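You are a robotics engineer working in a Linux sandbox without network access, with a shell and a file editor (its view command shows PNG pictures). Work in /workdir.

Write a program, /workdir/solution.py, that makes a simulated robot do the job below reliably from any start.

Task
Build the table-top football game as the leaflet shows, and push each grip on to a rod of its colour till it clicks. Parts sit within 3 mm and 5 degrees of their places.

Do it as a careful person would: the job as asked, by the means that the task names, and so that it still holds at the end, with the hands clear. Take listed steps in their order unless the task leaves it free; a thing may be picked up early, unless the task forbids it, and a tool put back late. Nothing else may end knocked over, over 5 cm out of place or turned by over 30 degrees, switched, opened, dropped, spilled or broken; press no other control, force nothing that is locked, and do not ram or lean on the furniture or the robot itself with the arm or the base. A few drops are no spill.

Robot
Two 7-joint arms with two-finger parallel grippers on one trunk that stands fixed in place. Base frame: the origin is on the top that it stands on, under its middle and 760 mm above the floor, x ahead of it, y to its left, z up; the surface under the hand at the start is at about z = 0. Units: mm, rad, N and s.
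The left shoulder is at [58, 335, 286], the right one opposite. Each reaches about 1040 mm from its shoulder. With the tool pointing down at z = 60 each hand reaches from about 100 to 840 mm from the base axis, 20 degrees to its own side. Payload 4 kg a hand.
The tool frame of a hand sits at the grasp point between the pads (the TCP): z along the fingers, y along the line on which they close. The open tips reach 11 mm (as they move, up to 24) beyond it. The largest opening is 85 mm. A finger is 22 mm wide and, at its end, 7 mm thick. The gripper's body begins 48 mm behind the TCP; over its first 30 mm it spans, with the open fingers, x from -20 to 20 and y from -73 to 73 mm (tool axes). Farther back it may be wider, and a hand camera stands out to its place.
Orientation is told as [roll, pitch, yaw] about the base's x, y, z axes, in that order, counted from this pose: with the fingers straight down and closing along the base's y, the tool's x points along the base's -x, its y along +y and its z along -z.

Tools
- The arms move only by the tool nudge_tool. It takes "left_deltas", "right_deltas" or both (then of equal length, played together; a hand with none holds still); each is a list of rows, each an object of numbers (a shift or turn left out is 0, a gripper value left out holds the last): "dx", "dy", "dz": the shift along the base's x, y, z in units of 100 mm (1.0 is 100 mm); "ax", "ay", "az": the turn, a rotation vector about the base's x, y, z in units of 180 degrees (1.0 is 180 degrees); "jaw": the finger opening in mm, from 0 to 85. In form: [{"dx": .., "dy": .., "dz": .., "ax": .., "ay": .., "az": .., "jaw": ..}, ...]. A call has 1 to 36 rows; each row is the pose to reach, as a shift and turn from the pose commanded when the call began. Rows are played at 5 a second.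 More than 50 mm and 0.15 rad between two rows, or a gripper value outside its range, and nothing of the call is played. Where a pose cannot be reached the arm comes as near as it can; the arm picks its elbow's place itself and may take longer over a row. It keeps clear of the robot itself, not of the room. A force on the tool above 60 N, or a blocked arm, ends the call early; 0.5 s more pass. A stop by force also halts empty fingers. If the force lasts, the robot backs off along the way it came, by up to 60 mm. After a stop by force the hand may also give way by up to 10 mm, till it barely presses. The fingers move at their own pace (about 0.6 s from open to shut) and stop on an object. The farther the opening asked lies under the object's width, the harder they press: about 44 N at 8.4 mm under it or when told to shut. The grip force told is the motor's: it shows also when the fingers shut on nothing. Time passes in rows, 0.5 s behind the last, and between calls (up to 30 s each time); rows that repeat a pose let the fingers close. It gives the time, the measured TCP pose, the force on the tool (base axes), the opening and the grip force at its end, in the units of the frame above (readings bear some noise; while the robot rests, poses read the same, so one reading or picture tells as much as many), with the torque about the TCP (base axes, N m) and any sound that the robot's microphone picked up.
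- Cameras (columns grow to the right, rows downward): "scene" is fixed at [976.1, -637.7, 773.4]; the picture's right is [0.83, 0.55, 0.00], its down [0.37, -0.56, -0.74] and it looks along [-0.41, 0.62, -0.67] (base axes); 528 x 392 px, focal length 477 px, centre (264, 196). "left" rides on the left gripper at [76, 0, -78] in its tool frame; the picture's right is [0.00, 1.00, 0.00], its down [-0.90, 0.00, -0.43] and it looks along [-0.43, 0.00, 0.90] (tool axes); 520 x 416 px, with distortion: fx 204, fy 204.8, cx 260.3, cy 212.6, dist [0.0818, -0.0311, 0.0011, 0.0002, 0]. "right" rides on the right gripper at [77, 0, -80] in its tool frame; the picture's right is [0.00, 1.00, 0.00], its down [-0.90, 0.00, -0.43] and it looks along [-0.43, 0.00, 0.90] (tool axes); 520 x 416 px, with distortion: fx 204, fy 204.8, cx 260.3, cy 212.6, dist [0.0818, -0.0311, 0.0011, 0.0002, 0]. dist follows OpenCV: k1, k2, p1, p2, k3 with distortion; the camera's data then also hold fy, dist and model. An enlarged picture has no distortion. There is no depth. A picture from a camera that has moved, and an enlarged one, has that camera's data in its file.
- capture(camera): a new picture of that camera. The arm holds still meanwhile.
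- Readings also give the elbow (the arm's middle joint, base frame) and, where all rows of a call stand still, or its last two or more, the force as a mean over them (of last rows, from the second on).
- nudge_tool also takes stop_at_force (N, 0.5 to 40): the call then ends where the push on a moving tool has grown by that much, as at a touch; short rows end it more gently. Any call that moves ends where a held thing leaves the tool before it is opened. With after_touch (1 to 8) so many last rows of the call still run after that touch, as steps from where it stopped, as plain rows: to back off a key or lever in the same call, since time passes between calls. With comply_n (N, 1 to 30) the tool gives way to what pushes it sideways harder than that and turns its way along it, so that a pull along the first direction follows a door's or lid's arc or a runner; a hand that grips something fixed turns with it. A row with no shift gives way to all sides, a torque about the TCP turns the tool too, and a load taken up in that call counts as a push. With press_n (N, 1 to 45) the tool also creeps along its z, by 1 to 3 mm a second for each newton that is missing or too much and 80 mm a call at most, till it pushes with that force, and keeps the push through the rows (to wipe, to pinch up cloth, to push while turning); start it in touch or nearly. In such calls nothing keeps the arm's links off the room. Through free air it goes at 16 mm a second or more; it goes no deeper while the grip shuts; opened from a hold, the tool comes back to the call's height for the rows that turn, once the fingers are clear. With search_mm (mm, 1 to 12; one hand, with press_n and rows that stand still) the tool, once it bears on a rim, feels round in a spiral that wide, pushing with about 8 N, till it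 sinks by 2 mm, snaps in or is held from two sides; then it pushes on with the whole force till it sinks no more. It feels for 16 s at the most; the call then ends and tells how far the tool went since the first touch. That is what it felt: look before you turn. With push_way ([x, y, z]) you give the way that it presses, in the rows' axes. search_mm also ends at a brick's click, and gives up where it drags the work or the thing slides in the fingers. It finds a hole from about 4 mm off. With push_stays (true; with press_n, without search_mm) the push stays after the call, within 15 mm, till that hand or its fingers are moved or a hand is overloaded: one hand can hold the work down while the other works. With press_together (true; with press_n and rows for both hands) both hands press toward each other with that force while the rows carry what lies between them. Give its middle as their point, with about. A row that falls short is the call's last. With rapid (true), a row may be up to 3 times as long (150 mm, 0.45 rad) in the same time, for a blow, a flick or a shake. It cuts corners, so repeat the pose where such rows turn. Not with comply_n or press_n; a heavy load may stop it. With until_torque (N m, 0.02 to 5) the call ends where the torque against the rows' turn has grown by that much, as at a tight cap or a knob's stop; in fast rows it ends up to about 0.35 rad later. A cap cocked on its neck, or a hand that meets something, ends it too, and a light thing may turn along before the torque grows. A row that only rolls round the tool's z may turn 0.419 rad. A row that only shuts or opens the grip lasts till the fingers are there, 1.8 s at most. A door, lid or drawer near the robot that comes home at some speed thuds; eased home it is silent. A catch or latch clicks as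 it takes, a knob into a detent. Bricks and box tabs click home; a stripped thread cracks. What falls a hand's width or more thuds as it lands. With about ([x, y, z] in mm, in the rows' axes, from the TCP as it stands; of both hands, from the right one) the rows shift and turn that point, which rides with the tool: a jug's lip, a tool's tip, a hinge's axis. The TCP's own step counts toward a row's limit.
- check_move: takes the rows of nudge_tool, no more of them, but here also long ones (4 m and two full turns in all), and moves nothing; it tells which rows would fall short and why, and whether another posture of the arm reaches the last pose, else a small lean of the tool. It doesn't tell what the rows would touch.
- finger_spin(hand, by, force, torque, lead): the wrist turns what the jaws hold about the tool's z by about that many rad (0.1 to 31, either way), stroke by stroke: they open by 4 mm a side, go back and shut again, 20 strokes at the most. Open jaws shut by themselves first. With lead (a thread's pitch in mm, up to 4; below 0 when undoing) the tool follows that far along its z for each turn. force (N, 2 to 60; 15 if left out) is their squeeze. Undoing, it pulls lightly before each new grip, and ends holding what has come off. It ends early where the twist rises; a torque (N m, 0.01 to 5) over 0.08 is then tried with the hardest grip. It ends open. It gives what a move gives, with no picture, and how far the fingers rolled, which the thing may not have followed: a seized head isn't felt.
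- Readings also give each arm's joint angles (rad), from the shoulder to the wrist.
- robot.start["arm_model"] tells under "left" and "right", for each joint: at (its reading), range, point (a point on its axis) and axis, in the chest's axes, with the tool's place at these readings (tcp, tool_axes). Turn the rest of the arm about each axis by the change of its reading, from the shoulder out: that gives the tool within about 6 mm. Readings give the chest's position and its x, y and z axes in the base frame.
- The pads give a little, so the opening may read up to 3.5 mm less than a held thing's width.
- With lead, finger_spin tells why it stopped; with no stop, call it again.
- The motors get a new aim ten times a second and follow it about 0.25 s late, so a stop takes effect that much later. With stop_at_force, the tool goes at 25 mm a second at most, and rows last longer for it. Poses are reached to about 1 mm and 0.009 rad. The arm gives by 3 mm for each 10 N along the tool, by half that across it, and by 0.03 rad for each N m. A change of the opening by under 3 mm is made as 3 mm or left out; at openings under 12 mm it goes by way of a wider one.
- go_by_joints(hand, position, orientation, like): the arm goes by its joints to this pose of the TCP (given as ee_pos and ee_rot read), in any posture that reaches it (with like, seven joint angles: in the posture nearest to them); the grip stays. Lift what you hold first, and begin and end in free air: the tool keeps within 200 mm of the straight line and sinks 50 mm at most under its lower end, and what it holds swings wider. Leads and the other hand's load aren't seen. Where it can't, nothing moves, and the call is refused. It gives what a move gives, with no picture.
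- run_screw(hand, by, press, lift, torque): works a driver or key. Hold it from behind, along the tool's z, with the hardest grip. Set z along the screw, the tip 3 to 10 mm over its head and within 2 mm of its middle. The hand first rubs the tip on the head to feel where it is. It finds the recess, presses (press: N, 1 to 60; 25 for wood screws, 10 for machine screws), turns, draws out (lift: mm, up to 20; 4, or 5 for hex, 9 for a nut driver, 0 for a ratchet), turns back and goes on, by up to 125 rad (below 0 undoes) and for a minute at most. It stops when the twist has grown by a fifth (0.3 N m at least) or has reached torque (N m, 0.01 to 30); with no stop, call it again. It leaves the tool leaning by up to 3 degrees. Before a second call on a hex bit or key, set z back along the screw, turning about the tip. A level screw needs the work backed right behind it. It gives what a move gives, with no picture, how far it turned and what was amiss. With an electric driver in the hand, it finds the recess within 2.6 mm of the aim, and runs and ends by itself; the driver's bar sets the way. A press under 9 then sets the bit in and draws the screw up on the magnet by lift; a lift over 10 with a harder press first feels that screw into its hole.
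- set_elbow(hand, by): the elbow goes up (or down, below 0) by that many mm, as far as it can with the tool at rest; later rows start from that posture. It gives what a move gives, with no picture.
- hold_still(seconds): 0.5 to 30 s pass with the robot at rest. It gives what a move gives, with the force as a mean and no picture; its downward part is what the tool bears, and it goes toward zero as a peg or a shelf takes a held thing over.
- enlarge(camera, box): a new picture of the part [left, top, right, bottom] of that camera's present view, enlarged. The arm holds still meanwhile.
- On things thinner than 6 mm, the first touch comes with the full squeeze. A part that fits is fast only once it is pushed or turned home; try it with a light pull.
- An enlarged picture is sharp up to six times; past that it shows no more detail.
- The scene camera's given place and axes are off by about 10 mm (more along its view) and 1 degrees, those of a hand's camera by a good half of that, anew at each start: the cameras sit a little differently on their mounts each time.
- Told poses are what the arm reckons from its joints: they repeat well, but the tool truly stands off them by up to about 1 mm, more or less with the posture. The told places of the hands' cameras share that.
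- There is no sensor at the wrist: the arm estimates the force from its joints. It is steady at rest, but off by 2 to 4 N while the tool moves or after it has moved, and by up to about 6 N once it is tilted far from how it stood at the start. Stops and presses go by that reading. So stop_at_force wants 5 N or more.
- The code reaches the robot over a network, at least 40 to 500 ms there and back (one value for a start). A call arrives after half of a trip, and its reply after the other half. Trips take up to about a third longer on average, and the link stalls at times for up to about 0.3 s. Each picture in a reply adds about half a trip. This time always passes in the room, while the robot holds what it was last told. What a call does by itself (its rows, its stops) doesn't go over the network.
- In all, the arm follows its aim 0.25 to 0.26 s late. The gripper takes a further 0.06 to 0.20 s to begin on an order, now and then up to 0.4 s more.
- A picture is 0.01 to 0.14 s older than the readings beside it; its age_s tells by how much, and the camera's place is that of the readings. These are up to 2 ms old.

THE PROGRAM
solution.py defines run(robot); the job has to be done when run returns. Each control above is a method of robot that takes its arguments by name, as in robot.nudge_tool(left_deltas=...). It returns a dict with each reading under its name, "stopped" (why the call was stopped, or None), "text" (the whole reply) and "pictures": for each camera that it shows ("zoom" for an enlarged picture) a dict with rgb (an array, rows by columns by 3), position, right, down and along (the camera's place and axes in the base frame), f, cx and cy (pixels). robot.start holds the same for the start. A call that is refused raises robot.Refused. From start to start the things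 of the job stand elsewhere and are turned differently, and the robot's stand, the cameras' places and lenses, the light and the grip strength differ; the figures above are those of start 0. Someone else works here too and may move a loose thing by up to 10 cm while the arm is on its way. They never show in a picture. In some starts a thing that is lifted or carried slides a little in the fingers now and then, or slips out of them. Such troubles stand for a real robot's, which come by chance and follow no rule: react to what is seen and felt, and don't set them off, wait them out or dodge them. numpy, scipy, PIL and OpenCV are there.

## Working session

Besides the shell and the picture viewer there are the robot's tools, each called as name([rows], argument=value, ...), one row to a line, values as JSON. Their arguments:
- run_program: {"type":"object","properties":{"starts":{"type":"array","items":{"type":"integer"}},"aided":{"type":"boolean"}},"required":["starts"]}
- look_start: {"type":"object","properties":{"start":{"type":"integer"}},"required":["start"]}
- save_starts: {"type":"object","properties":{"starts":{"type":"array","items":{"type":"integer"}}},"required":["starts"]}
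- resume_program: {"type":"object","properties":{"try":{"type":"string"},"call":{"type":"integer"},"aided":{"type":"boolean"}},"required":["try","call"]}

Start 0 reads:
time: 0.0
left_ee_pos: [418.1, 192.9, 277.0]
left_ee_rot: [0.0, 0.0, 0.001]
left_ft_force: [0.0, 0.0, 0.0]
left_torque: [0.0, 0.0, 0.0]
left_width: 85.2
left_gripper_force: 0.1
left_joint angles: [-0.332, 0.342, -0.93, 1.695, 0.288, 1.25, 2.477]
left_elbow: [186.1, 381.9, 684.0]
right_ee_pos: [471.1, -270.5, 301.0]
right_ee_rot: [0.0, 0.0, 0.0]
right_ft_force: [0.0, 0.0, 0.0]
right_torque: [0.0, 0.0, 0.0]
right_width: 85.2
right_gripper_force: 0.0
right_joint angles: [-0.667, 0.635, -1.408, 1.536, 0.627, 1.501, 2.388]
right_elbow: [246.0, -489.9, 627.9]
chest position: [-0.0, -0.1, 285.6]
chest axes: [[1.0, 0.0004, 0.0], [-0.0004, 1.0, 0.0], [0.0, 0.0, 1.0]]
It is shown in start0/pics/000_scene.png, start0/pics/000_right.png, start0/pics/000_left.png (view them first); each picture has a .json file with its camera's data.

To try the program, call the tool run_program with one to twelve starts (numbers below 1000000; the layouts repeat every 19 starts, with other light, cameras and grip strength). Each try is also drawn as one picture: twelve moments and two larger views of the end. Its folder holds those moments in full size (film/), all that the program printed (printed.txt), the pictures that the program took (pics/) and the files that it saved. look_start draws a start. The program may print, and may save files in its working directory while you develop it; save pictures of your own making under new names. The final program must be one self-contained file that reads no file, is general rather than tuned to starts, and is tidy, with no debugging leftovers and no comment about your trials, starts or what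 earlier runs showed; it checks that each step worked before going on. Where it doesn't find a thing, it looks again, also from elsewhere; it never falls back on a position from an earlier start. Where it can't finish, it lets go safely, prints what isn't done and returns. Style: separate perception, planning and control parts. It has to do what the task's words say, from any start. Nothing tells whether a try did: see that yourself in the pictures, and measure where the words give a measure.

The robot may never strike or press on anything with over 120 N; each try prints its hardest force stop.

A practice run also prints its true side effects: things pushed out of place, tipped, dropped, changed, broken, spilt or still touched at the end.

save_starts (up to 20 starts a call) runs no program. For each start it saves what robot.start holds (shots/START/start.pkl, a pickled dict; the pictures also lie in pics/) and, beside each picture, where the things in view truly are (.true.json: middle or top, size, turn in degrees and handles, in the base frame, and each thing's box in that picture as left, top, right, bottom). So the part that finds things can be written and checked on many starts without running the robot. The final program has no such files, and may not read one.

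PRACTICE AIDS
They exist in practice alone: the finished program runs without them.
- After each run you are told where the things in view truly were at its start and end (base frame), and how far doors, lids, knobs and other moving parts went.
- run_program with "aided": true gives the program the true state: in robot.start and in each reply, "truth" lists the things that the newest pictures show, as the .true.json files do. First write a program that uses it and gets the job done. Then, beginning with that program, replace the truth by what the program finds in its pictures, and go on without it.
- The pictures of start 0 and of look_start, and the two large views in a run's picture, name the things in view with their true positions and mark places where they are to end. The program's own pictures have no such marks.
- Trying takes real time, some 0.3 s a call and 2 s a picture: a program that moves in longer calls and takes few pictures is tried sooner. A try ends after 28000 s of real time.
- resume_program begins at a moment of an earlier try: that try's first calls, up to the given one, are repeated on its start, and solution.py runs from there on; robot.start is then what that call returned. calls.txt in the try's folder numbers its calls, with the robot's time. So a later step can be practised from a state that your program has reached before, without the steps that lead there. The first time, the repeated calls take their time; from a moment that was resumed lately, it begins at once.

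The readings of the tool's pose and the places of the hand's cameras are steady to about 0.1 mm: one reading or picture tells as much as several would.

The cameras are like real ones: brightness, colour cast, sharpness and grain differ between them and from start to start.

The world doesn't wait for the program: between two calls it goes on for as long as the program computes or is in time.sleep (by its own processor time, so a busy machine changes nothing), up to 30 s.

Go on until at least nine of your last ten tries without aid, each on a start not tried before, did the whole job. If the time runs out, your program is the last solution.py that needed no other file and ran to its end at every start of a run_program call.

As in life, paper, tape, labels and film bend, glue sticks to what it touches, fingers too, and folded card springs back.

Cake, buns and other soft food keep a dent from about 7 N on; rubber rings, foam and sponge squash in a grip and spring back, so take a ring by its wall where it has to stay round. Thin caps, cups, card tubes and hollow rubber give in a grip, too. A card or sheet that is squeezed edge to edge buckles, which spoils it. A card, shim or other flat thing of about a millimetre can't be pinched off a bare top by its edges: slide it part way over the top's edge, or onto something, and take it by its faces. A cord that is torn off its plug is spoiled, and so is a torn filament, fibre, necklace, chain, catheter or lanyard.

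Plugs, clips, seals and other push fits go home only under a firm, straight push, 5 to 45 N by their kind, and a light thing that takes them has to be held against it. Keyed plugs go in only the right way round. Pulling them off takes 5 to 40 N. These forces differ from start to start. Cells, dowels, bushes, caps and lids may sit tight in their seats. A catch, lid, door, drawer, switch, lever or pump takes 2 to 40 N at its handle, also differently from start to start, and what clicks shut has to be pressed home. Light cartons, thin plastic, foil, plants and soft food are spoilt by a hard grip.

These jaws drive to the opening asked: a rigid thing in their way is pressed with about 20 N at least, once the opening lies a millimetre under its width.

```bash
cd /workdir; ls -laR . | head -60; cat start0/pics/*.json; nproc; free -g; python3 -c "import sys,cv2,numpy,scipy;print(sys.version,cv2.__version__,numpy.__version__,scipy.__version__)"
```

```text
.:
total 16
drwxr-xr-x  4 agent agent 4096 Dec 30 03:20 .
drwxr-xr-x 22 root  root  4096 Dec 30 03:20 ..
drwxr-xr-x  2 agent agent 4096 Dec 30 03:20 pics
drwxr-xr-x  3 agent agent 4096 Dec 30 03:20 start0

./pics:
total 8
drwxr-xr-x 2 agent agent 4096 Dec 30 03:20 .
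drwxr-xr-x 4 agent agent 4096 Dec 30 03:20 ..

./start0:
total 12
drwxr-xr-x 3 agent agent 4096 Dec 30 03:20 .
drwxr-xr-x 4 agent agent 4096 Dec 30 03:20 ..
drwxr-xr-x 2 agent agent 4096 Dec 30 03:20 pics

./start0/pics:
total 1056
drwxr-xr-x 2 agent agent   4096 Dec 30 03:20 .
drwxr-xr-x 3 agent agent   4096 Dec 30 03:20 ..
-rw-r--r-- 1 agent agent    266 Jan  1  1970 000_left.json
-rw-r--r-- 1 agent agent 355270 Jan  1  1970 000_left.png
-rw-r--r-- 1 agent agent    260 Jan  1  1970 000_right.json
-rw-r--r-- 1 agent agent 335260 Jan  1  1970 000_right.png
-rw-r--r-- 1 agent agent    193 Jan  1  1970 000_scene.json
-rw-r--r-- 1 agent agent 366279 Jan  1  1970 000_scene.png
{"position": [342.6, 192.8, 355.5], "right": [-0.0019, 1.0, -0.0009], "down": [0.9023, 0.0021, 0.431], "along": [0.431, 0.0, -0.9023], "f": 204.0, "cx": 260.3, "cy": 212.6, "fy": 204.8, "dist": [0.0818, -0.0311, 0.0011, 0.0002, 0], "model": "radial", "age_s": 0.027}{"position": [394.9, -269.7, 380.6], "right": [0.0, 1.0, 0.0001], "down": [0.9023, -0.0, 0.431], "along": [0.431, 0.0, -0.9023], "f": 204.0, "cx": 260.3, "cy": 212.6, "fy": 204.8, "dist": [0.0818, -0.0311, 0.0011, 0.0002, 0], "model": "radial", "age_s": 0.028}{"position": [976.1, -637.7, 773.4], "right": [0.8335, 0.5526, 0.0], "down": [0.3686, -0.556, -0.745], "along": [-0.4116, 0.6209, -0.6671], "f": 477.3, "cx": 264.0, "cy": 196.0, "age_s": 0.041}2
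               total        used        free      shared  buff/cache   available
Mem:               3           0           3           0           0           3
Swap:              0           0           0
3.13.15 (main, Aug  5 2026, 12:25:43) [GCC 15.3.0] 4.12.0 2.3.5 1.16.1
```

View /workdir/start0/pics/000_scene.png

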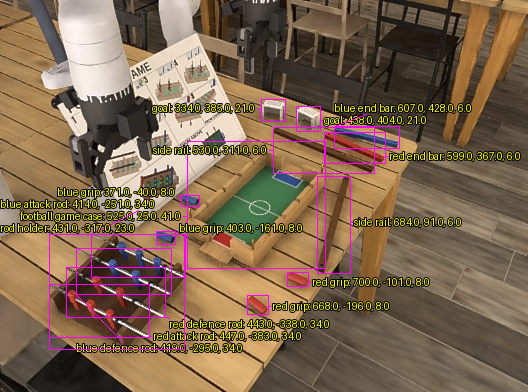

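View /workdir/start0/pics/000_right.png

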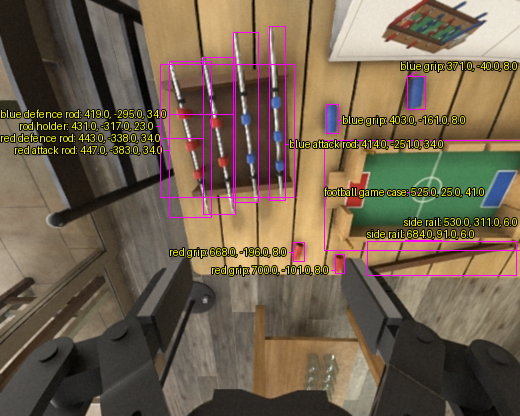

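View /workdir/start0/pics/000_left.png

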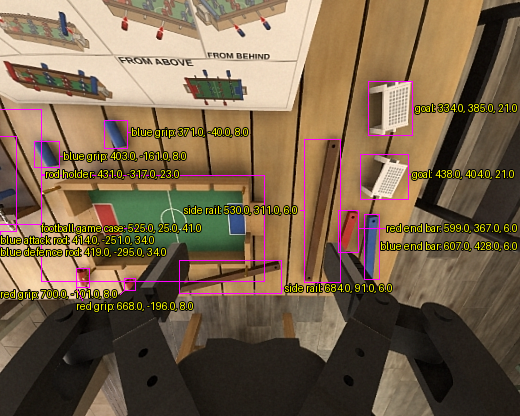

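save_starts(starts=[0,1,2,3,4,5,6,7,8,9,10,11,12,13,14,15,16,17,18])

```text
shots/0: start.pkl, pics/000_scene.true.json, pics/000_right.true.json, pics/000_left.true.json
shots/1: start.pkl, pics/000_scene.true.json, pics/000_right.true.json, pics/000_left.true.json
shots/2: start.pkl, pics/000_scene.true.json, pics/000_right.true.json, pics/000_left.true.json
shots/3: start.pkl, pics/000_scene.true.json, pics/000_right.true.json, pics/000_left.true.json
shots/4: start.pkl, pics/000_scene.true.json, pics/000_right.true.json, pics/000_left.true.json
shots/5: start.pkl, pics/000_scene.true.json, pics/000_right.true.json, pics/000_left.true.json
shots/6: start.pkl, pics/000_scene.true.json, pics/000_right.true.json, pics/000_left.true.json
shots/7: start.pkl, pics/000_scene.true.json, pics/000_right.true.json, pics/000_left.true.json
shots/8: start.pkl, pics/000_scene.true.json, pics/000_right.true.json, pics/000_left.true.json
shots/9: start.pkl, pics/000_scene.true.json, pics/000_right.true.json, pics/000_left.true.json
shots/10: start.pkl, pics/000_scene.true.json, pics/000_right.true.json, pics/000_left.true.json
shots/11: start.pkl, pics/000_scene.true.json, pics/000_right.true.json, pics/000_left.true.json
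shots/12: start.pkl, pics/000_scene.true.json, pics/000_right.true.json, pics/000_left.true.json
shots/13: start.pkl, pics/000_scene.true.json, pics/000_right.true.json, pics/000_left.true.json
shots/14: start.pkl, pics/000_scene.true.json, pics/000_right.true.json, pics/000_left.true.json
shots/15: start.pkl, pics/000_scene.true.json, pics/000_right.true.json, pics/000_left.true.json
shots/16: start.pkl, pics/000_scene.true.json, pics/000_right.true.json, pics/000_left.true.json
shots/17: start.pkl, pics/000_scene.true.json, pics/000_right.true.json, pics/000_left.true.json
shots/18: start.pkl, pics/000_scene.true.json, pics/000_right.true.json, pics/000_left.true.json
```

look_start(start=1)

```text
time: 0.0
left_ee_pos: [481.9, 251.3, 336.2]
left_ee_rot: [0.0, 0.0, 0.0]
left_ft_force: [0.0, 0.0, 0.0]
left_torque: [0.0, 0.0, 0.0]
left_width: 85.2
left_gripper_force: 0.1
left_joint angles: [-0.422, 0.421, -0.932, 1.405, 0.337, 1.48, 2.646]
left_elbow: [209.0, 405.8, 672.0]
right_ee_pos: [433.9, -151.4, 329.1]
right_ee_rot: [0.002, 0.0, 0.0]
right_ft_force: [0.0, 0.0, 0.0]
right_torque: [0.0, 0.0, 0.0]
right_width: 85.2
right_gripper_force: 0.2
right_joint angles: [-0.073, 0.33, -0.723, 1.477, 0.218, 1.417, 2.485]
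right_elbow: [191.9, -347.0, 684.8]
chest position: [-0.1, -0.1, 285.9]
chest axes: [[1.0, 0.0, 0.0], [0.0, 1.0, 0.0], [0.0, 0.0, 1.0]]
pictures: runs/002_start1/pics/000_scene.png, runs/002_start1/pics/000_right.png, runs/002_start1/pics/000_left.png
```

```bash
cd /workdir; ls shots/0 shots/0/pics; python3 -c "
import json
d=json.load(open('shots/0/pics/000_scene.true.json'))
print(type(d))
for t in (d if isinstance(d,list) else d.items()): print(t)
"; python3 -c "
import pickle
d=pickle.load(open('shots/0/start.pkl','rb'))
for k,v in d.items():
    if k=='pictures':
        for c,p in v.items(): print(c,{a:(b if a!='rgb' else b.shape) for a,b in p.items()})
    else: print(k,v)
"
```

```text
shots/0:
pics
start.pkl

shots/0/pics:
000_left.json
000_left.png
000_left.true.json
000_right.json
000_right.png
000_right.true.json
000_scene.json
000_scene.png
000_scene.true.json
<class 'dict'>
('time_s', 0.0)
('things', [{'name': 'football game case', 'centre': [525.0, 25.0, 41.0], 'size': [352.0, 170.0, 82.0], 'yaw': 90.0, 'tilt': 0, 'foot_top_z': [0.0, 82.0], 'box': [187, 141, 325, 268]}, {'name': 'red defence rod', 'centre': [443.0, -338.0, 34.0], 'size': [12.0, 50.0, 230.0], 'yaw': 96.0, 'tilt': 90, 'foot_top_z': [9.0, 59.0], 'box': [66, 267, 165, 317]}, {'name': 'blue attack rod', 'centre': [414.0, -251.0, 34.0], 'size': [12.0, 50.0, 230.0], 'yaw': -84.0, 'tilt': 90, 'foot_top_z': [9.0, 59.0], 'box': [91, 234, 185, 277]}, {'name': 'red attack rod', 'centre': [447.0, -383.0, 34.0], 'size': [12.0, 50.0, 230.0], 'yaw': 96.0, 'tilt': 90, 'foot_top_z': [9.0, 59.0], 'box': [49, 284, 149, 337]}, {'name': 'blue defence rod', 'centre': [419.0, -295.0, 34.0], 'size': [12.0, 50.0, 230.0], 'yaw': -84.0, 'tilt': 90, 'foot_top_z': [9.0, 59.0], 'box': [76, 248, 171, 294]}, {'name': 'goal',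 'centre': [334.0, 385.0, 21.0], 'size': [34.0, 64.0, 41.0], 'yaw': 104.0, 'tilt': 0, 'foot_top_z': [0.0, 41.0], 'box': [261, 99, 285, 121]}, {'name': 'side rail', 'centre': [684.0, 91.0, 6.0], 'size': [304.0, 16.0, 12.0], 'yaw': -74.0, 'tilt': 0, 'foot_top_z': [0.0, 12.0], 'box': [317, 176, 350, 273]}, {'name': 'red end bar', 'centre': [599.0, 367.0, 6.0], 'size': [178.0, 16.0, 12.0], 'yaw': 174.0, 'tilt': 0, 'foot_top_z': [0.0, 12.0], 'box': [324, 132, 385, 163]}, {'name': 'goal', 'centre': [438.0, 404.0, 21.0], 'size': [34.0, 64.0, 41.0], 'yaw': 79.0, 'tilt': 0, 'foot_top_z': [0.0, 41.0], 'box': [296, 106, 320, 131]}, {'name': 'side rail', 'centre': [530.0, 311.0, 6.0], 'size': [304.0, 16.0, 12.0], 'yaw': 178.0, 'tilt': 0, 'foot_top_z': [0.0, 12.0], 'box': [273, 127, 374, 173]}, {'name': 'blue end bar', 'centre': [607.0, 428.0, 6.0], 'size': [178.0, 16.0, 12.0], 'yaw': -171.0, 'tilt': 0, 'foot_top_z': [0.0, 12.0], 'box': [334, 126, 399, 148]}, {'name': 'red grip', 'centre': [700.0, -101.0, 8.0], 'size': [16.0, 16.0, 40.0], 'yaw': 97.0, 'tilt': 90, 'foot_top_z': [0.0, 16.0], 'box': [287, 272, 308, 286]}, {'name': 'blue grip', 'centre': [403.0, -161.0, 8.0], 'size': [16.0, 16.0, 40.0], 'yaw': -83.0, 'tilt': 90, 'foot_top_z': [0.0, 16.0], 'box': [156, 231, 175, 244]}, {'name': 'red grip', 'centre': [668.0, -196.0, 8.0], 'size': [16.0, 16.0, 40.0], 'yaw': 80.0, 'tilt': 90, 'foot_top_z': [0.0, 16.0], 'box': [247, 295, 268, 314]}, {'name': 'blue grip', 'centre': [371.0, -40.0, 8.0], 'size': [16.0, 16.0, 40.0], 'yaw': -79.0, 'tilt': 90, 'foot_top_z': [0.0, 16.0], 'box': [181, 195, 199, 206]}, {'name': 'rod holder', 'centre': [431.0, -317.0, 23.0], 'size': [176.0, 170.0, 45.0], 'yaw': 96.0, 'tilt': 0, 'foot_top_z': [0.0, 45.0], 'box': [49, 234, 184, 349]}])
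stopped None
text time: 0.0
left_ee_pos: [418.1, 192.9, 277.0]
left_ee_rot: [0.0, 0.0, 0.001]
left_ft_force: [0.0, 0.0, 0.0]
left_torque: [0.0, 0.0, 0.0]
left_width: 85.2
left_gripper_force: 0.1
left_joint angles: [-0.332, 0.342, -0.93, 1.695, 0.288, 1.25, 2.477]
left_elbow: [186.1, 381.9, 684.0]
right_ee_pos: [471.1, -270.5, 301.0]
right_ee_rot: [0.0, 0.0, 0.0]
right_ft_force: [0.0, 0.0, 0.0]
right_torque: [0.0, 0.0, 0.0]
right_width: 85.2
right_gripper_force: 0.0
right_joint angles: [-0.667, 0.635, -1.408, 1.536, 0.627, 1.501, 2.388]
right_elbow: [246.0, -489.9, 627.9]
chest position: [-0.0, -0.1, 285.6]
chest axes: [[1.0, 0.0004, 0.0], [-0.0004, 1.0, 0.0], [0.0, 0.0, 1.0]]
time 0.0
left_ee_pos [418.1, 192.9, 277.0]
left_ee_rot [0.0, 0.0, 0.001]
left_ft_force [0.0, 0.0, 0.0]
left_torque [0.0, 0.0, 0.0]
left_width 85.2
left_gripper_force 0.1
left_joint angles [-0.332, 0.342, -0.93, 1.695, 0.288, 1.25, 2.477]
left_elbow [186.1, 381.9, 684.0]
right_ee_pos [471.1, -270.5, 301.0]
right_ee_rot [0.0, 0.0, 0.0]
right_ft_force [0.0, 0.0, 0.0]
right_torque [0.0, 0.0, 0.0]
right_width 85.2
right_gripper_force 0.0
right_joint angles [-0.667, 0.635, -1.408, 1.536, 0.627, 1.501, 2.388]
right_elbow [246.0, -489.9, 627.9]
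chest position [-0.0, -0.1, 285.6]
chest axes [[1.0, 0.0004, 0.0], [-0.0004, 1.0, 0.0], [0.0, 0.0, 1.0]]
scene {'position': array([ 976.1, -637.7,  773.4]), 'right': array([0.8335, 0.5526, 0.    ]), 'down': array([ 0.3686, -0.556 , -0.745 ]), 'along': array([-0.4116,  0.6209, -0.6671]), 'f': 477.3, 'cx': 264.0, 'cy': 196.0, 'age_s': 0.041, 'rgb': (392, 528, 3)}
right {'position': array([ 394.9, -269.7,  380.6]), 'right': array([0.e+00, 1.e+00, 1.e-04]), 'down': array([ 0.9023, -0.    ,  0.431 ]), 'along': array([ 0.431 ,  0.    , -0.9023]), 'f': 204.0, 'cx': 260.3, 'cy': 212.6, 'fy': 204.8, 'dist': array([ 0.0818, -0.0311,  0.0011,  0.0002,  0.    ]), 'model': 'radial', 'age_s': 0.028, 'rgb': (416, 520, 3)}
left {'position': array([342.6, 192.8, 355.5]), 'right': array([-1.9e-03,  1.0e+00, -9.0e-04]), 'down': array([0.9023, 0.0021, 0.431 ]), 'along': array([ 0.431 ,  0.    , -0.9023]), 'f': 204.0, 'cx': 260.3, 'cy': 212.6, 'fy': 204.8, 'dist': array([ 0.0818, -0.0311,  0.0011,  0.0002,  0.    ]), 'model': 'radial', 'age_s': 0.027, 'rgb': (416, 520, 3)}
arm_model {'left': {'at': [-0.33091, 0.34243, -0.93009, 1.69419, 0.2878, 1.24966, 2.47715], 'range': [[-3.05433, 3.05433], [-2.19911, 2.19911], [-3.05433, 3.05433], [0.03491, 2.53073], [-3.05433, 3.05433], [-2.04204, 2.04204], [-3.05433, 3.05433]], 'point': [[60.0, 330.0, -128.3], [58.3, 335.1, 0.0], [123.0, 364.1, 198.2], [186.5, 381.9, 398.1], [339.0, 254.9, 334.1], [418.2, 192.9, 300.7], [418.1, 192.7, 133.3]], 'axis': [[0.0, 0.0, -1.0], [-0.3249, 0.9457, 0.0], [0.3176, 0.1091, 0.9419], [0.5199, 0.8107, -0.2692], [0.7479, -0.5842, -0.3152], [0.6157, 0.788, 0.0002], [0.0005, -0.0002, -1.0]], 'slides': [False, False, False, False, False, False, False], 'tcp': [418.2, 192.7, -8.8], 'tool_axes': [[-1.0, -0.0011, -0.0005], [-0.0011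, 1.0, -0.0002], [0.0005, -0.0002, -1.0]]}, 'right': {'at': [-0.66637, 0.63547, -1.40918, 1.53659, 0.62745, 1.50186, 2.38726], 'range': [[-3.05433, 3.05433], [-2.19911, 2.19911], [-3.05433, 3.05433], [0.03491, 2.53073], [-3.05433, 3.05433], [-2.04204, 2.04204], [-3.05433, 3.05433]], 'point': [[60.0, -330.0, -128.3], [56.7, -334.2, 0.0], [150.9, -416.4, 169.3], [245.7, -489.7, 342.4], [394.0, -343.4, 332.0], [470.9, -271.0, 324.8], [470.9, -270.7, 157.3]], 'axis': [[0.0, 0.0, 1.0], [0.6182, 0.786, 0.0], [-0.4665, 0.3669, -0.8048], [-0.5248, 0.6176, 0.5858], [-0.7275, -0.6827, 0.068], [-0.6843, 0.7292, 0.0002], [-0.0006, -0.0008, 1.0]], 'slides': [False, False, False, False, False, False, False], 'tcp': [471.0, -270.6, 15.3], 'tool_axes': [[-1.0, 0.0006, -0.0006], [0.0006, 1.0, 0.0008], [0.0006, 0.0008, -1.0]]}}
```

View /workdir/runs/002_start1/pics/000_scene.png

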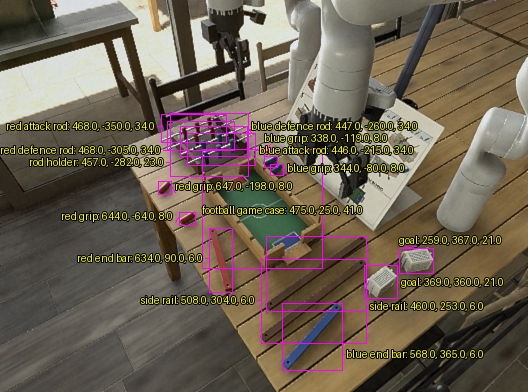

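```bash
cd /workdir; mkdir -p v; cat > mont.py <<'E'
import pickle,numpy as np,cv2,sys
def load(i): return pickle.load(open(f'shots/{i}/start.pkl','rb'))
for cam in ['scene','left','right']:
  for k,rng in enumerate([range(0,9),range(9,18)]):
    ims=[]
    for i in rng:
        im=load(i)['pictures'][cam]['rgb'][:,:,::-1].copy()
        im=cv2.resize(im,(528,400))
        cv2.putText(im,str(i),(5,25),0,0.9,(0,255,255),2)
        ims.append(im)
    cv2.imwrite(f'v/m_{cam}{k}.png',np.vstack([np.hstack(ims[r*3:r*3+3]) for r in range(3)]))
E
python3 mont.py; python3 - <<'E'
import json,pickle
for i in range(19):
    T={}
    for c in ['scene','left','right']:
        for t in json.load(open(f'/workdir/shots/{i}/pics/000_{c}.true.json'))['things']:
            T[(t['name'],tuple(t['centre']))]=t
    d=pickle.load(open(f'/workdir/shots/{i}/start.pkl','rb'))
    print('==',i,len(T),d['left_ee_pos'],d['right_ee_pos'],d['pictures']['scene']['position'],d['pictures']['scene']['rgb'].shape,d['chest position'])
    print('; '.join(f"{k[0].replace('football game ','')} {[int(x) for x in t['centre']]} {int(t['yaw'])}" for k,t in sorted(T.items())))
    if i<19: print({(k[0],tuple(t['size'])) for k,t in T.items()} if i in (0,1,2,3) else '')
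E
```

```text
== 0 16 [418.1, 192.9, 277.0] [471.1, -270.5, 301.0] [ 976.1 -637.7  773.4] (392, 528, 3) [-0.0, -0.1, 285.6]
blue attack rod [414, -251, 34] -84; blue defence rod [419, -295, 34] -84; blue end bar [607, 428, 6] -171; blue grip [371, -40, 8] -79; blue grip [403, -161, 8] -83; case [525, 25, 41] 90; goal [334, 385, 21] 104; goal [438, 404, 21] 79; red attack rod [447, -383, 34] 96; red defence rod [443, -338, 34] 96; red end bar [599, 367, 6] 174; red grip [668, -196, 8] 80; red grip [700, -101, 8] 97; rod holder [431, -317, 23] 96; side rail [530, 311, 6] 178; side rail [684, 91, 6] -74
{('blue attack rod', (12.0, 50.0, 230.0)), ('football game case', (352.0, 170.0, 82.0)), ('red defence rod', (12.0, 50.0, 230.0)), ('side rail', (304.0, 16.0, 12.0)), ('goal', (34.0, 64.0, 41.0)), ('red end bar', (178.0, 16.0, 12.0)), ('blue defence rod', (12.0, 50.0, 230.0)), ('rod holder', (176.0, 170.0, 45.0)), ('red attack rod', (12.0, 50.0, 230.0)), ('blue end bar', (178.0, 16.0, 12.0)), ('blue grip', (16.0, 16.0, 40.0)), ('red grip', (16.0, 16.0, 40.0))}
== 1 16 [481.9, 251.3, 336.2] [433.9, -151.4, 329.1] [834.9 587.  823.1] (392, 528, 3) [-0.1, -0.1, 285.9]
blue attack rod [446, -215, 34] -89; blue defence rod [447, -260, 34] -89; blue end bar [568, 365, 6] -168; blue grip [338, -119, 8] -87; blue grip [344, -80, 8] -77; case [475, 25, 41] 90; goal [259, 367, 21] 66; goal [369, 360, 21] 93; red attack rod [468, -350, 34] 91; red defence rod [468, -305, 34] 91; red end bar [634, 90, 6] -107; red grip [644, -64, 8] 98; red grip [647, -198, 8] 117; rod holder [457, -282, 23] 91; side rail [460, 253, 6] -177; side rail [508, 304, 6] -177
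{('blue attack rod', (12.0, 50.0, 230.0)), ('football game case', (352.0, 170.0, 82.0)), ('red defence rod', (12.0, 50.0, 230.0)), ('side rail', (304.0, 16.0, 12.0)), ('goal', (34.0, 64.0, 41.0)), ('red end bar', (178.0, 16.0, 12.0)), ('blue defence rod', (12.0, 50.0, 230.0)), ('rod holder', (176.0, 170.0, 45.0)), ('red attack rod', (12.0, 50.0, 230.0)), ('blue end bar', (178.0, 16.0, 12.0)), ('blue grip', (16.0, 16.0, 40.0)), ('red grip', (16.0, 16.0, 40.0))}
== 2 16 [419.7, 187.2, 295.2] [432.0, -157.8, 263.9] [926.4 691.3 678.8] (392, 528, 3) [0.2, 0.1, 285.9]
blue attack rod [410, -258, 34] -84; blue defence rod [415, -303, 34] -84; blue end bar [604, 439, 6] 174; blue grip [373, -160, 8] -91; blue grip [401, -61, 8] -122; case [525, 25, 41] 90; goal [336, 386, 21] 77; goal [450, 413, 21] 105; red attack rod [444, -390, 34] 96; red defence rod [440, -345, 34] 96; red end bar [608, 367, 6] -174; red grip [679, -161, 8] 103; red grip [704, -89, 8] 89; rod holder [427, -324, 23] 96; side rail [407, 312, 6] -177; side rail [552, 237, 6] -177
{('blue attack rod', (12.0, 50.0, 230.0)), ('football game case', (352.0, 170.0, 82.0)), ('red defence rod', (12.0, 50.0, 230.0)), ('side rail', (304.0, 16.0, 12.0)), ('goal', (34.0, 64.0, 41.0)), ('red end bar', (178.0, 16.0, 12.0)), ('blue defence rod', (12.0, 50.0, 230.0)), ('rod holder', (176.0, 170.0, 45.0)), ('red attack rod', (12.0, 50.0, 230.0)), ('blue end bar', (178.0, 16.0, 12.0)), ('blue grip', (16.0, 16.0, 40.0)), ('red grip', (16.0, 16.0, 40.0))}
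== 3 16 [423.7, 178.6, 329.9] [486.3, -243.2, 291.9] [871.4 700.  655.4] (392, 528, 3) [0.0, 0.0, 285.8]
blue attack rod [475, -266, 34] -84; blue defence rod [479, -310, 34] -84; blue end bar [565, 399, 6] -174; blue grip [324, -133, 8] -69; blue grip [327, -170, 8] -90; case [475, -25, 41] 90; goal [338, 405, 21] 86; goal [348, 327, 21] 87; red attack rod [508, -398, 34] 96; red defence rod [504, -353, 34] 96; red end bar [547, 320, 6] 176; red grip [596, -77, 8] 60; red grip [645, -239, 8] 54; rod holder [492, -332, 23] 96; side rail [389, 270, 6] -178; side rail [503, 186, 6] -178
{('blue attack rod', (12.0, 50.0, 230.0)), ('football game case', (352.0, 170.0, 82.0)), ('red defence rod', (12.0, 50.0, 230.0)), ('side rail', (304.0, 16.0, 12.0)), ('goal', (34.0, 64.0, 41.0)), ('red end bar', (178.0, 16.0, 12.0)), ('blue defence rod', (12.0, 50.0, 230.0)), ('rod holder', (176.0, 170.0, 45.0)), ('red attack rod', (12.0, 50.0, 230.0)), ('blue end bar', (178.0, 16.0, 12.0)), ('blue grip', (16.0, 16.0, 40.0)), ('red grip', (16.0, 16.0, 40.0))}
== 4 16 [541.2, -54.2, 305.7] [444.3, -556.9, 358.0] [1062.8 -175.6  924.2] (392, 528, 3) [-0.0, 0.1, 285.7]
blue attack rod [228, -489, 34] -129; blue defence rod [199, -524, 34] -129; blue end bar [828, -152, 6] 140; blue grip [270, -436, 8] -135; blue grip [396, -311, 8] -102; case [495, -389, 41] 45; leaflet [308, -169, 133] 44; goal [584, -3, 21] 45; goal [652, 30, 21] 52; red attack rod [158, -607, 34] 51; red defence rod [186, -572, 34] 51; red end bar [776, -200, 6] 126; red grip [535, -572, 8] 25; red grip [597, -528, 8] 37; side rail [689, -195, 6] 135; side rail [693, -258, 6] 132

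== 5 16 [417.7, 192.7, 335.0] [479.8, -255.8, 256.5] [1025.9 -541.5  764.7] (392, 528, 3) [0.1, -0.1, 285.9]
blue attack rod [494, -239, 34] -106; blue defence rod [482, -283, 34] -106; blue end bar [606, 421, 6] 174; blue grip [409, -158, 8] -102; blue grip [429, -106, 8] -87; case [524, 11, 41] 178; goal [320, 397, 21] 87; goal [454, 360, 21] 111; red attack rod [476, -375, 34] 74; red defence rod [489, -331, 34] 74; red end bar [617, 359, 6] 173; red grip [635, -121, 8] 109; red grip [672, -200, 8] 125; rod holder [485, -307, 23] 74; side rail [525, 305, 6] -179; side rail [549, 220, 6] -164

== 6 16 [426.7, 171.8, 255.1] [488.9, -237.6, 260.8] [1259.1  600.7  677.5] (392, 528, 3) [-0.0, 0.1, 285.9]
blue attack rod [463, -241, 34] -95; blue defence rod [459, -286, 34] -95; blue end bar [664, 445, 6] 170; blue grip [421, -43, 8] -63; blue grip [425, -101, 8] -64; case [575, 25, 41] 90; goal [376, 362, 21] 106; goal [484, 351, 21] 106; red attack rod [471, -378, 34] 85; red defence rod [475, -333, 34] 85; red end bar [675, 379, 6] 179; red grip [706, -203, 8] 60; red grip [733, -92, 8] 61; rod holder [467, -310, 23] 85; side rail [484, 286, 6] 177; side rail [747, 113, 6] -98

== 7 16 [407.4, 212.9, 341.6] [424.9, -176.0, 310.8] [1008.6 -655.1  684. ] (392, 528, 3) [0.0, 0.0, 285.7]
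blue attack rod [656, -241, 34] -97; blue defence rod [651, -286, 34] -97; blue end bar [728, 425, 6] 158; blue grip [380, -131, 8] -67; blue grip [474, -62, 8] -87; case [625, 25, 41] 90; leaflet [330, 118, 133] 91; goal [479, 433, 21] 120; goal [495, 352, 21] 89; red attack rod [661, -378, 34] 83; red defence rod [666, -333, 34] 83; red end bar [702, 344, 6] -179; red grip [770, -92, 8] 120; red grip [791, -163, 8] 52; side rail [599, 252, 6] 178; side rail [638, 302, 6] -177

== 8 16 [472.7, 267.7, 304.1] [409.4, -208.5, 338.9] [ 872.6 -445.   911.8] (392, 528, 3) [0.0, -0.0, 285.9]
blue attack rod [553, -231, 34] -98; blue defence rod [547, -276, 34] -98; blue end bar [606, 444, 6] 177; blue grip [388, -167, 8] -78; blue grip [401, -109, 8] -116; case [525, 25, 41] 90; goal [332, 324, 21] 101; goal [383, 442, 21] 74; red attack rod [554, -368, 34] 82; red defence rod [560, -323, 34] 82; red end bar [623, 372, 6] -175; red grip [688, -24, 8] 91; red grip [696, -170, 8] 111; rod holder [553, -299, 23] 82; side rail [503, 256, 6] -179; side rail [547, 305, 6] 175

== 9 16 [427.5, 169.6, 351.1] [487.1, -242.5, 279.3] [932.1 479.  868.5] (392, 528, 3) [0.0, -0.1, 285.8]
blue attack rod [404, -227, 34] -91; blue defence rod [403, -272, 34] -91; blue end bar [564, 420, 6] -168; blue grip [340, -158, 8] -74; blue grip [346, -99, 8] -89; case [475, 25, 41] 90; goal [270, 366, 21] 94; goal [318, 425, 21] 93; red attack rod [422, -362, 34] 89; red defence rod [423, -317, 34] 89; red end bar [546, 366, 6] 179; red grip [604, -187, 8] 110; red grip [620, -112, 8] 104; rod holder [413, -295, 23] 89; side rail [430, 311, 6] -178; side rail [519, 252, 6] 180

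== 10 16 [435.1, 148.9, 358.1] [441.8, -127.2, 289.4] [1291.4  761.4  912.3] (392, 528, 3) [0.0, -0.1, 285.9]
blue attack rod [520, -242, 34] -107; blue defence rod [506, -285, 34] -107; blue end bar [597, 429, 6] 177; blue grip [370, -169, 8] -93; blue grip [373, -39, 8] -103; case [525, 25, 41] 90; leaflet [221, 25, 133] 90; goal [323, 378, 21] 67; goal [420, 426, 21] 86; red attack rod [499, -377, 34] 73; red defence rod [512, -333, 34] 73; red end bar [619, 369, 6] 180; red grip [685, -28, 8] 93; red grip [692, -146, 8] 53; side rail [511, 258, 6] -178; side rail [561, 314, 6] -177

== 11 16 [467.4, 277.8, 327.5] [415.6, -642.4, 261.3] [1196.1  893.5 1005.2] (392, 528, 3) [-0.1, 0.2, 286.0]
blue attack rod [659, -244, 34] -89; blue defence rod [660, -288, 34] -89; blue end bar [660, 440, 6] -172; blue grip [411, -85, 8] -96; blue grip [427, -120, 8] -90; case [575, 25, 41] 90; leaflet [274, 33, 133] 90; goal [494, 372, 21] 90; goal [510, 438, 21] 110; red attack rod [682, -378, 34] 91; red defence rod [681, -333, 34] 91; red end bar [645, 366, 6] 178; red grip [717, -90, 8] 97; red grip [740, -143, 8] 80; side rail [550, 230, 6] -179; side rail [564, 311, 6] -175

== 12 16 [519.9, 450.4, 262.0] [417.9, -625.8, 259.7] [1286.2   97.   794.3] (392, 528, 3) [-0.0, -0.0, 285.9]
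blue attack rod [320, -522, 34] -145; blue defence rod [283, -548, 34] -145; blue end bar [842, -65, 6] 141; blue grip [278, -362, 8] -133; blue grip [330, -290, 8] -165; case [495, -318, 41] 45; goal [596, 67, 21] 47; goal [717, 60, 21] 35; red attack rod [221, -616, 34] 35; red defence rod [258, -591, 34] 35; red end bar [796, -136, 6] 130; red grip [478, -511, 8] 52; red grip [524, -470, 8] 32; rod holder [271, -569, 23] 35; side rail [628, -51, 6] 132; side rail [644, -177, 6] 133

== 13 16 [543.0, -4.0, 291.4] [394.4, -487.6, 321.0] [  412.6 -1337.3   893.2] (392, 528, 3) [0.2, -0.0, 285.8]
blue attack rod [238, -446, 34] -126; blue defence rod [211, -482, 34] -126; blue end bar [802, -71, 6] 142; blue grip [272, -288, 8] -136; blue grip [304, -348, 8] -135; case [461, -305, 41] -42; goal [555, 103, 21] 42; goal [607, 33, 21] 66; red attack rod [173, -566, 34] 54; red defence rod [200, -530, 34] 54; red end bar [756, -113, 6] 132; red grip [381, -479, 8] 39; red grip [445, -463, 8] 37; rod holder [206, -506, 23] 54; side rail [622, -123, 6] 135; side rail [658, -100, 6] 133

== 14 16 [497.9, 219.0, 306.5] [429.0, -166.1, 315.7] [ 976.1 -675.3  622.9] (392, 528, 3) [-0.1, 0.1, 285.9]
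blue attack rod [416, -277, 34] -90; blue defence rod [416, -322, 34] -90; blue end bar [605, 396, 6] -176; blue grip [368, -159, 8] -100; blue grip [392, -103, 8] -88; case [525, -25, 41] 90; leaflet [229, -18, 133] 90; goal [298, 260, 21] 55; goal [387, 352, 21] 80; red attack rod [436, -412, 34] 90; red defence rod [436, -367, 34] 90; red end bar [615, 324, 6] 179; red grip [663, -139, 8] 104; red grip [694, -221, 8] 90; side rail [564, 248, 6] -179; side rail [571, 190, 6] 176

== 15 16 [540.7, -55.0, 296.7] [445.3, -607.0, 288.0] [1257.4 -393.5  783.6] (392, 528, 3) [0.0, 0.2, 285.8]
blue attack rod [243, -509, 34] -149; blue defence rod [204, -533, 34] -149; blue end bar [858, -166, 6] 134; blue grip [308, -403, 8] -141; blue grip [331, -364, 8] -133; case [495, -389, 41] 45; leaflet [300, -163, 133] 45; goal [669, -117, 21] 42; goal [738, -84, 21] 50; red attack rod [137, -596, 34] 31; red defence rod [176, -573, 34] 31; red end bar [796, -233, 6] 128; red grip [425, -663, 8] 47; red grip [500, -599, 8] 33; side rail [628, -457, 6] -145; side rail [666, -212, 6] 127

== 16 16 [423.1, 181.1, 334.7] [438.4, -138.9, 271.9] [1104.   599.6  811.8] (392, 528, 3) [0.2, 0.2, 285.8]
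blue attack rod [596, -229, 34] -96; blue defence rod [591, -273, 34] -96; blue end bar [705, 398, 6] 146; blue grip [488, -117, 8] -94; blue grip [502, -62, 8] -103; case [625, 25, 41] 90; leaflet [335, 29, 133] 92; goal [447, 314, 21] 111; goal [453, 431, 21] 118; red attack rod [602, -365, 34] 84; red defence rod [607, -320, 34] 84; red end bar [779, 30, 6] 81; red grip [756, -222, 8] 77; red grip [759, -109, 8] 89; side rail [633, 251, 6] -177; side rail [670, 297, 6] -180

== 17 16 [407.3, 213.7, 341.9] [439.2, -136.3, 343.6] [1106.7 -531.7  702.5] (392, 528, 3) [0.0, 0.1, 285.8]
blue attack rod [502, -248, 34] -95; blue defence rod [498, -292, 34] -95; blue end bar [629, 441, 6] -170; blue grip [384, -113, 8] -99; blue grip [398, -155, 8] -81; case [525, 25, 41] 90; leaflet [221, 25, 133] 90; goal [334, 438, 21] 84; goal [424, 372, 21] 85; red attack rod [510, -384, 34] 85; red defence rod [514, -339, 34] 85; red end bar [590, 360, 6] -180; red grip [677, -72, 8] 103; red grip [692, -20, 8] 74; side rail [486, 317, 6] -176; side rail [540, 267, 6] -180

== 18 16 [487.9, 239.1, 331.1] [441.4, -126.6, 342.8] [ 801.7 -479.8  952.5] (392, 528, 3) [-0.0, 0.0, 285.9]
blue attack rod [595, -254, 34] -90; blue defence rod [596, -299, 34] -90; blue end bar [612, 431, 6] -168; blue grip [363, 14, 8] -107; blue grip [375, -168, 8] -89; case [525, 25, 41] 90; leaflet [221, 25, 133] 90; goal [332, 372, 21] 74; goal [450, 427, 21] 67; red attack rod [616, -389, 34] 90; red defence rod [616, -344, 34] 90; red end bar [609, 358, 6] -178; red grip [609, -205, 8] 91; red grip [665, -124, 8] 60; side rail [519, 260, 6] -180; side rail [520, 315, 6] 179
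```

View /workdir/v/m_scene0.png

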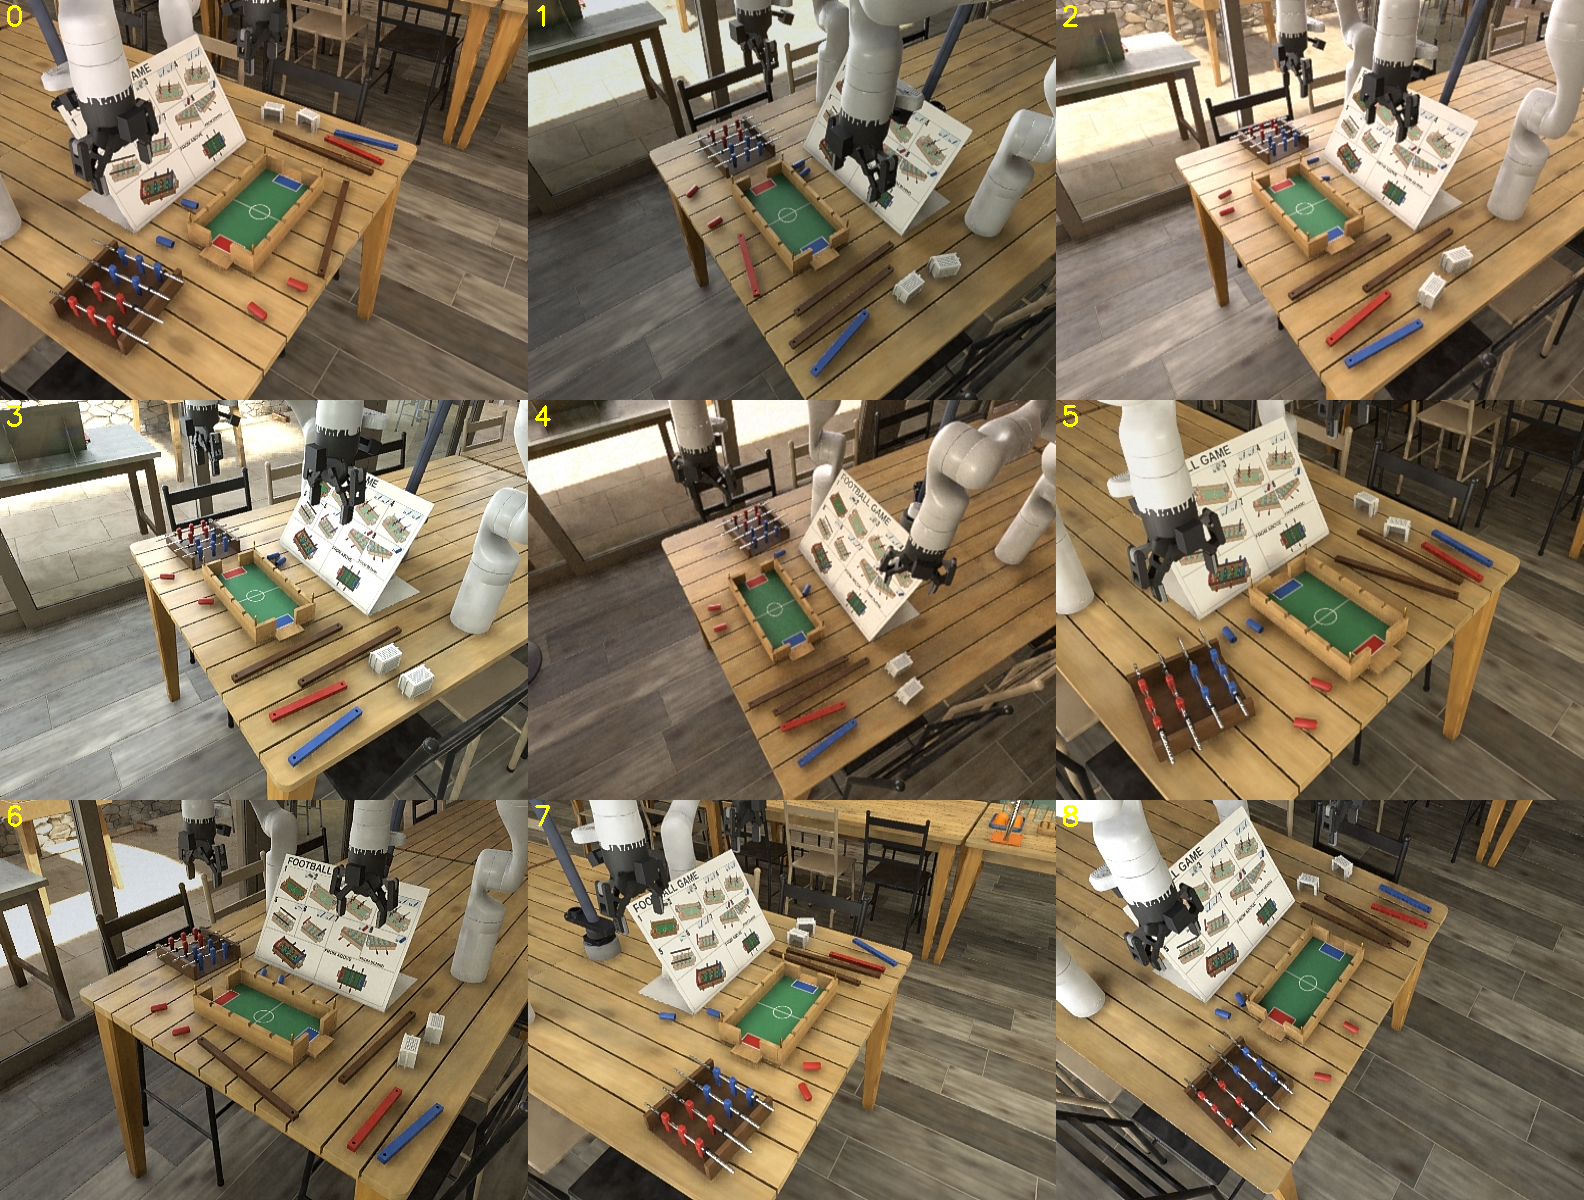

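```bash
cd /workdir; cat > solution.py <<'E'
import numpy as np, cv2
from scipy.spatial.transform import Rotation as Rot
def run(robot):
    s=robot.start
    for t in s.get('truth',[]): print(t) if not isinstance(s['truth'],dict) else print(t, s['truth'][t])
    # move the hands up and aside
    r=robot.nudge_tool(left_deltas=[{'dy':0.3*i,'dz':0.1*i} for i in range(1,9)], right_deltas=[{'dy':-0.3*i,'dz':0.1*i} for i in range(1,9)])
    print(r['text']); print(r.keys(), r['pictures'].keys())
    r=robot.capture(camera='scene')
    print(r['text'])
    for box in [[250,40,440,230],[255,45,345,135],[340,55,430,145],[245,90,335,180],[330,110,420,200],[240,130,330,220],[320,145,410,235],[190,160,340,280],[130,110,230,190],[380,195,470,275]]:
        r=robot.enlarge(camera='scene',box=box)
        print(r['text'], {k:(v if k!='rgb' else v.shape) for k,v in r['pictures']['zoom'].items()})
E
```

```text
(no output)
```

run_program(starts=[6], aided=true)

```text
start 6: the program ran to its end; ended at 6 s after 12 calls; force stops 0; side effects: none; picture: runs/003_start6/film.png
truly, at the start (base frame, mm): football game case middle [575.0, 25.0, 41.0], turned 90.0 degrees; red defence rod middle [475.0, -333.0, 34.0], turned 85.0 degrees; blue attack rod middle [463.0, -241.0, 34.0], turned -95.0 degrees; red attack rod middle [471.0, -378.0, 34.0], turned 85.0 degrees; blue defence rod middle [459.0, -286.0, 34.0], turned -95.0 degrees; goal middle [484.0, 351.0, 21.0], turned 106.0 degrees; side rail middle [747.0, 113.0, 6.0], turned -98.0 degrees; red end bar middle [675.0, 379.0, 6.0], turned 179.0 degrees; goal middle [376.0, 362.0, 21.0], turned 106.0 degrees; side rail middle [484.0, 286.0, 6.0], turned 177.0 degrees; blue end bar middle [664.0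, 445.0, 6.0], turned 170.0 degrees; red grip middle [733.0, -92.0, 8.0], turned 61.0 degrees; blue grip middle [421.0, -43.0, 8.0], turned -63.0 degrees; red grip middle [706.0, -203.0, 8.0], turned 60.0 degrees; blue grip middle [425.0, -101.0, 8.0], turned -64.0 degrees; rod holder middle [467.0, -310.0, 23.0], turned 85.0 degrees
truly, at the end (base frame, mm): football game case middle [575.0, 25.0, 41.0], turned 90.0 degrees; red defence rod middle [475.0, -333.0, 34.0], turned 85.0 degrees; blue attack rod middle [463.0, -241.0, 34.0], turned -95.0 degrees; red attack rod middle [471.0, -378.0, 34.0], turned 85.0 degrees; blue defence rod middle [459.0, -286.0, 34.0], turned -95.0 degrees; goal middle [484.0, 351.0, 21.0], turned 106.0 degrees; side rail middle [747.0, 113.0, 6.0], turned -98.0 degrees; red end bar middle [675.0, 379.0, 6.0], turned 179.0 degrees; goal middle [376.0, 362.0, 21.0], turned 106.0 degrees; side rail middle [484.0, 286.0, 6.0], turned 177.0 degrees; blue end bar middle [664.0, 445.0, 6.0], turned 170.0 degrees; red grip middle [733.0, -92.0, 8.0], turned 61.0 degrees; blue grip middle [421.0, -43.0, 8.0], turned -63.0 degrees; red grip middle [706.0, -203.0, 8.0], turned 60.0 degrees; blue grip middle [425.0, -101.0, 8.0], turned -64.0 degrees; rod holder middle [467.0, -310.0, 23.0], turned 85.0 degrees
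: 2021.4, 'cx': 107.2, 'cy': 657.7, 'age_s': 0.027, 'rgb': (392, 528, 3)}
4.36 times; it has an f, cx and cy of its own {'position': array([1259.1,  600.7,  677.5]), 'right': array([-0.6261,  0.7797,  0.    ]), 'down': array([ 0.4481,  0.3598, -0.8184]), 'along': array([-0.6381, -0.5124, -0.5747]), 'f': 2021.4, 'cx': -263.0, 'cy': 614.1, 'age_s': 0.036, 'rgb': (392, 528, 3)}
4.36 times; it has an f, cx and cy of its own {'position': array([1259.1,  600.7,  677.5]), 'right': array([-0.6261,  0.7797,  0.    ]), 'down': array([ 0.4481,  0.3598, -0.8184]), 'along': array([-0.6381, -0.5124, -0.5747]), 'f': 2021.4, 'cx': 150.8, 'cy': 461.7, 'age_s': 0.021, 'rgb': (392, 528, 3)}
4.36 times; it has an f, cx and cy of its own {'position': array([1259.1,  600.7,  677.5]), 'right': array([-0.6261,  0.7797,  0.    ]), 'down': array([ 0.4481,  0.3598, -0.8184]), 'along': array([-0.6381, -0.5124, -0.5747]), 'f': 2021.4, 'cx': -219.5, 'cy': 374.6, 'age_s': 0.039, 'rgb': (392, 528, 3)}
4.36 times; it has an f, cx and cy of its own {'position': array([1259.1,  600.7,  677.5]), 'right': array([-0.6261,  0.7797,  0.    ]), 'down': array([ 0.4481,  0.3598, -0.8184]), 'along': array([-0.6381, -0.5124, -0.5747]), 'f': 2021.4, 'cx': 172.5, 'cy': 287.5, 'age_s': 0.024, 'rgb': (392, 528, 3)}
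4.36 times; it has an f, cx and cy of its own {'position': array([1259.1,  600.7,  677.5]), 'right': array([-0.6261,  0.7797,  0.    ]), 'down': array([ 0.4481,  0.3598, -0.8184]), 'along': array([-0.6381, -0.5124, -0.5747]), 'f': 2021.4, 'cx': -175.9, 'cy': 222.1, 'age_s': 0.043, 'rgb': (392, 528, 3)}
3.27 times; it has an f, cx and cy of its own {'position': array([1259.1,  600.7,  677.5]), 'right': array([-0.6261,  0.7797,  0.    ]), 'down': array([ 0.4481,  0.3598, -0.8184]), 'along': array([-0.6381, -0.5124, -0.5747]), 'f': 1516.0, 'cx': 260.7, 'cy': 117.6, 'age_s': 0.051, 'rgb': (392, 528, 3)}
4.90 times; it has an f, cx and cy of its own {'position': array([1259.1,  600.7,  677.5]), 'right': array([-0.6261,  0.7797,  0.    ]), 'down': array([ 0.4481,  0.3598, -0.8184]), 'along': array([-0.6381, -0.5124, -0.5747]), 'f': 2274.1, 'cx': 675.6, 'cy': 421.4, 'age_s': 0.026, 'rgb': (392, 528, 3)}
4.90 times; it has an f, cx and cy of its own {'position': array([1259.1,  600.7,  677.5]), 'right': array([-0.6261,  0.7797,  0.    ]), 'down': array([ 0.4481,  0.3598, -0.8184]), 'along': array([-0.6381, -0.5124, -0.5747]), 'f': 2274.1, 'cx': -524.9, 'cy': 4.9, 'age_s': 0.045, 'rgb': (392, 528, 3)}
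```

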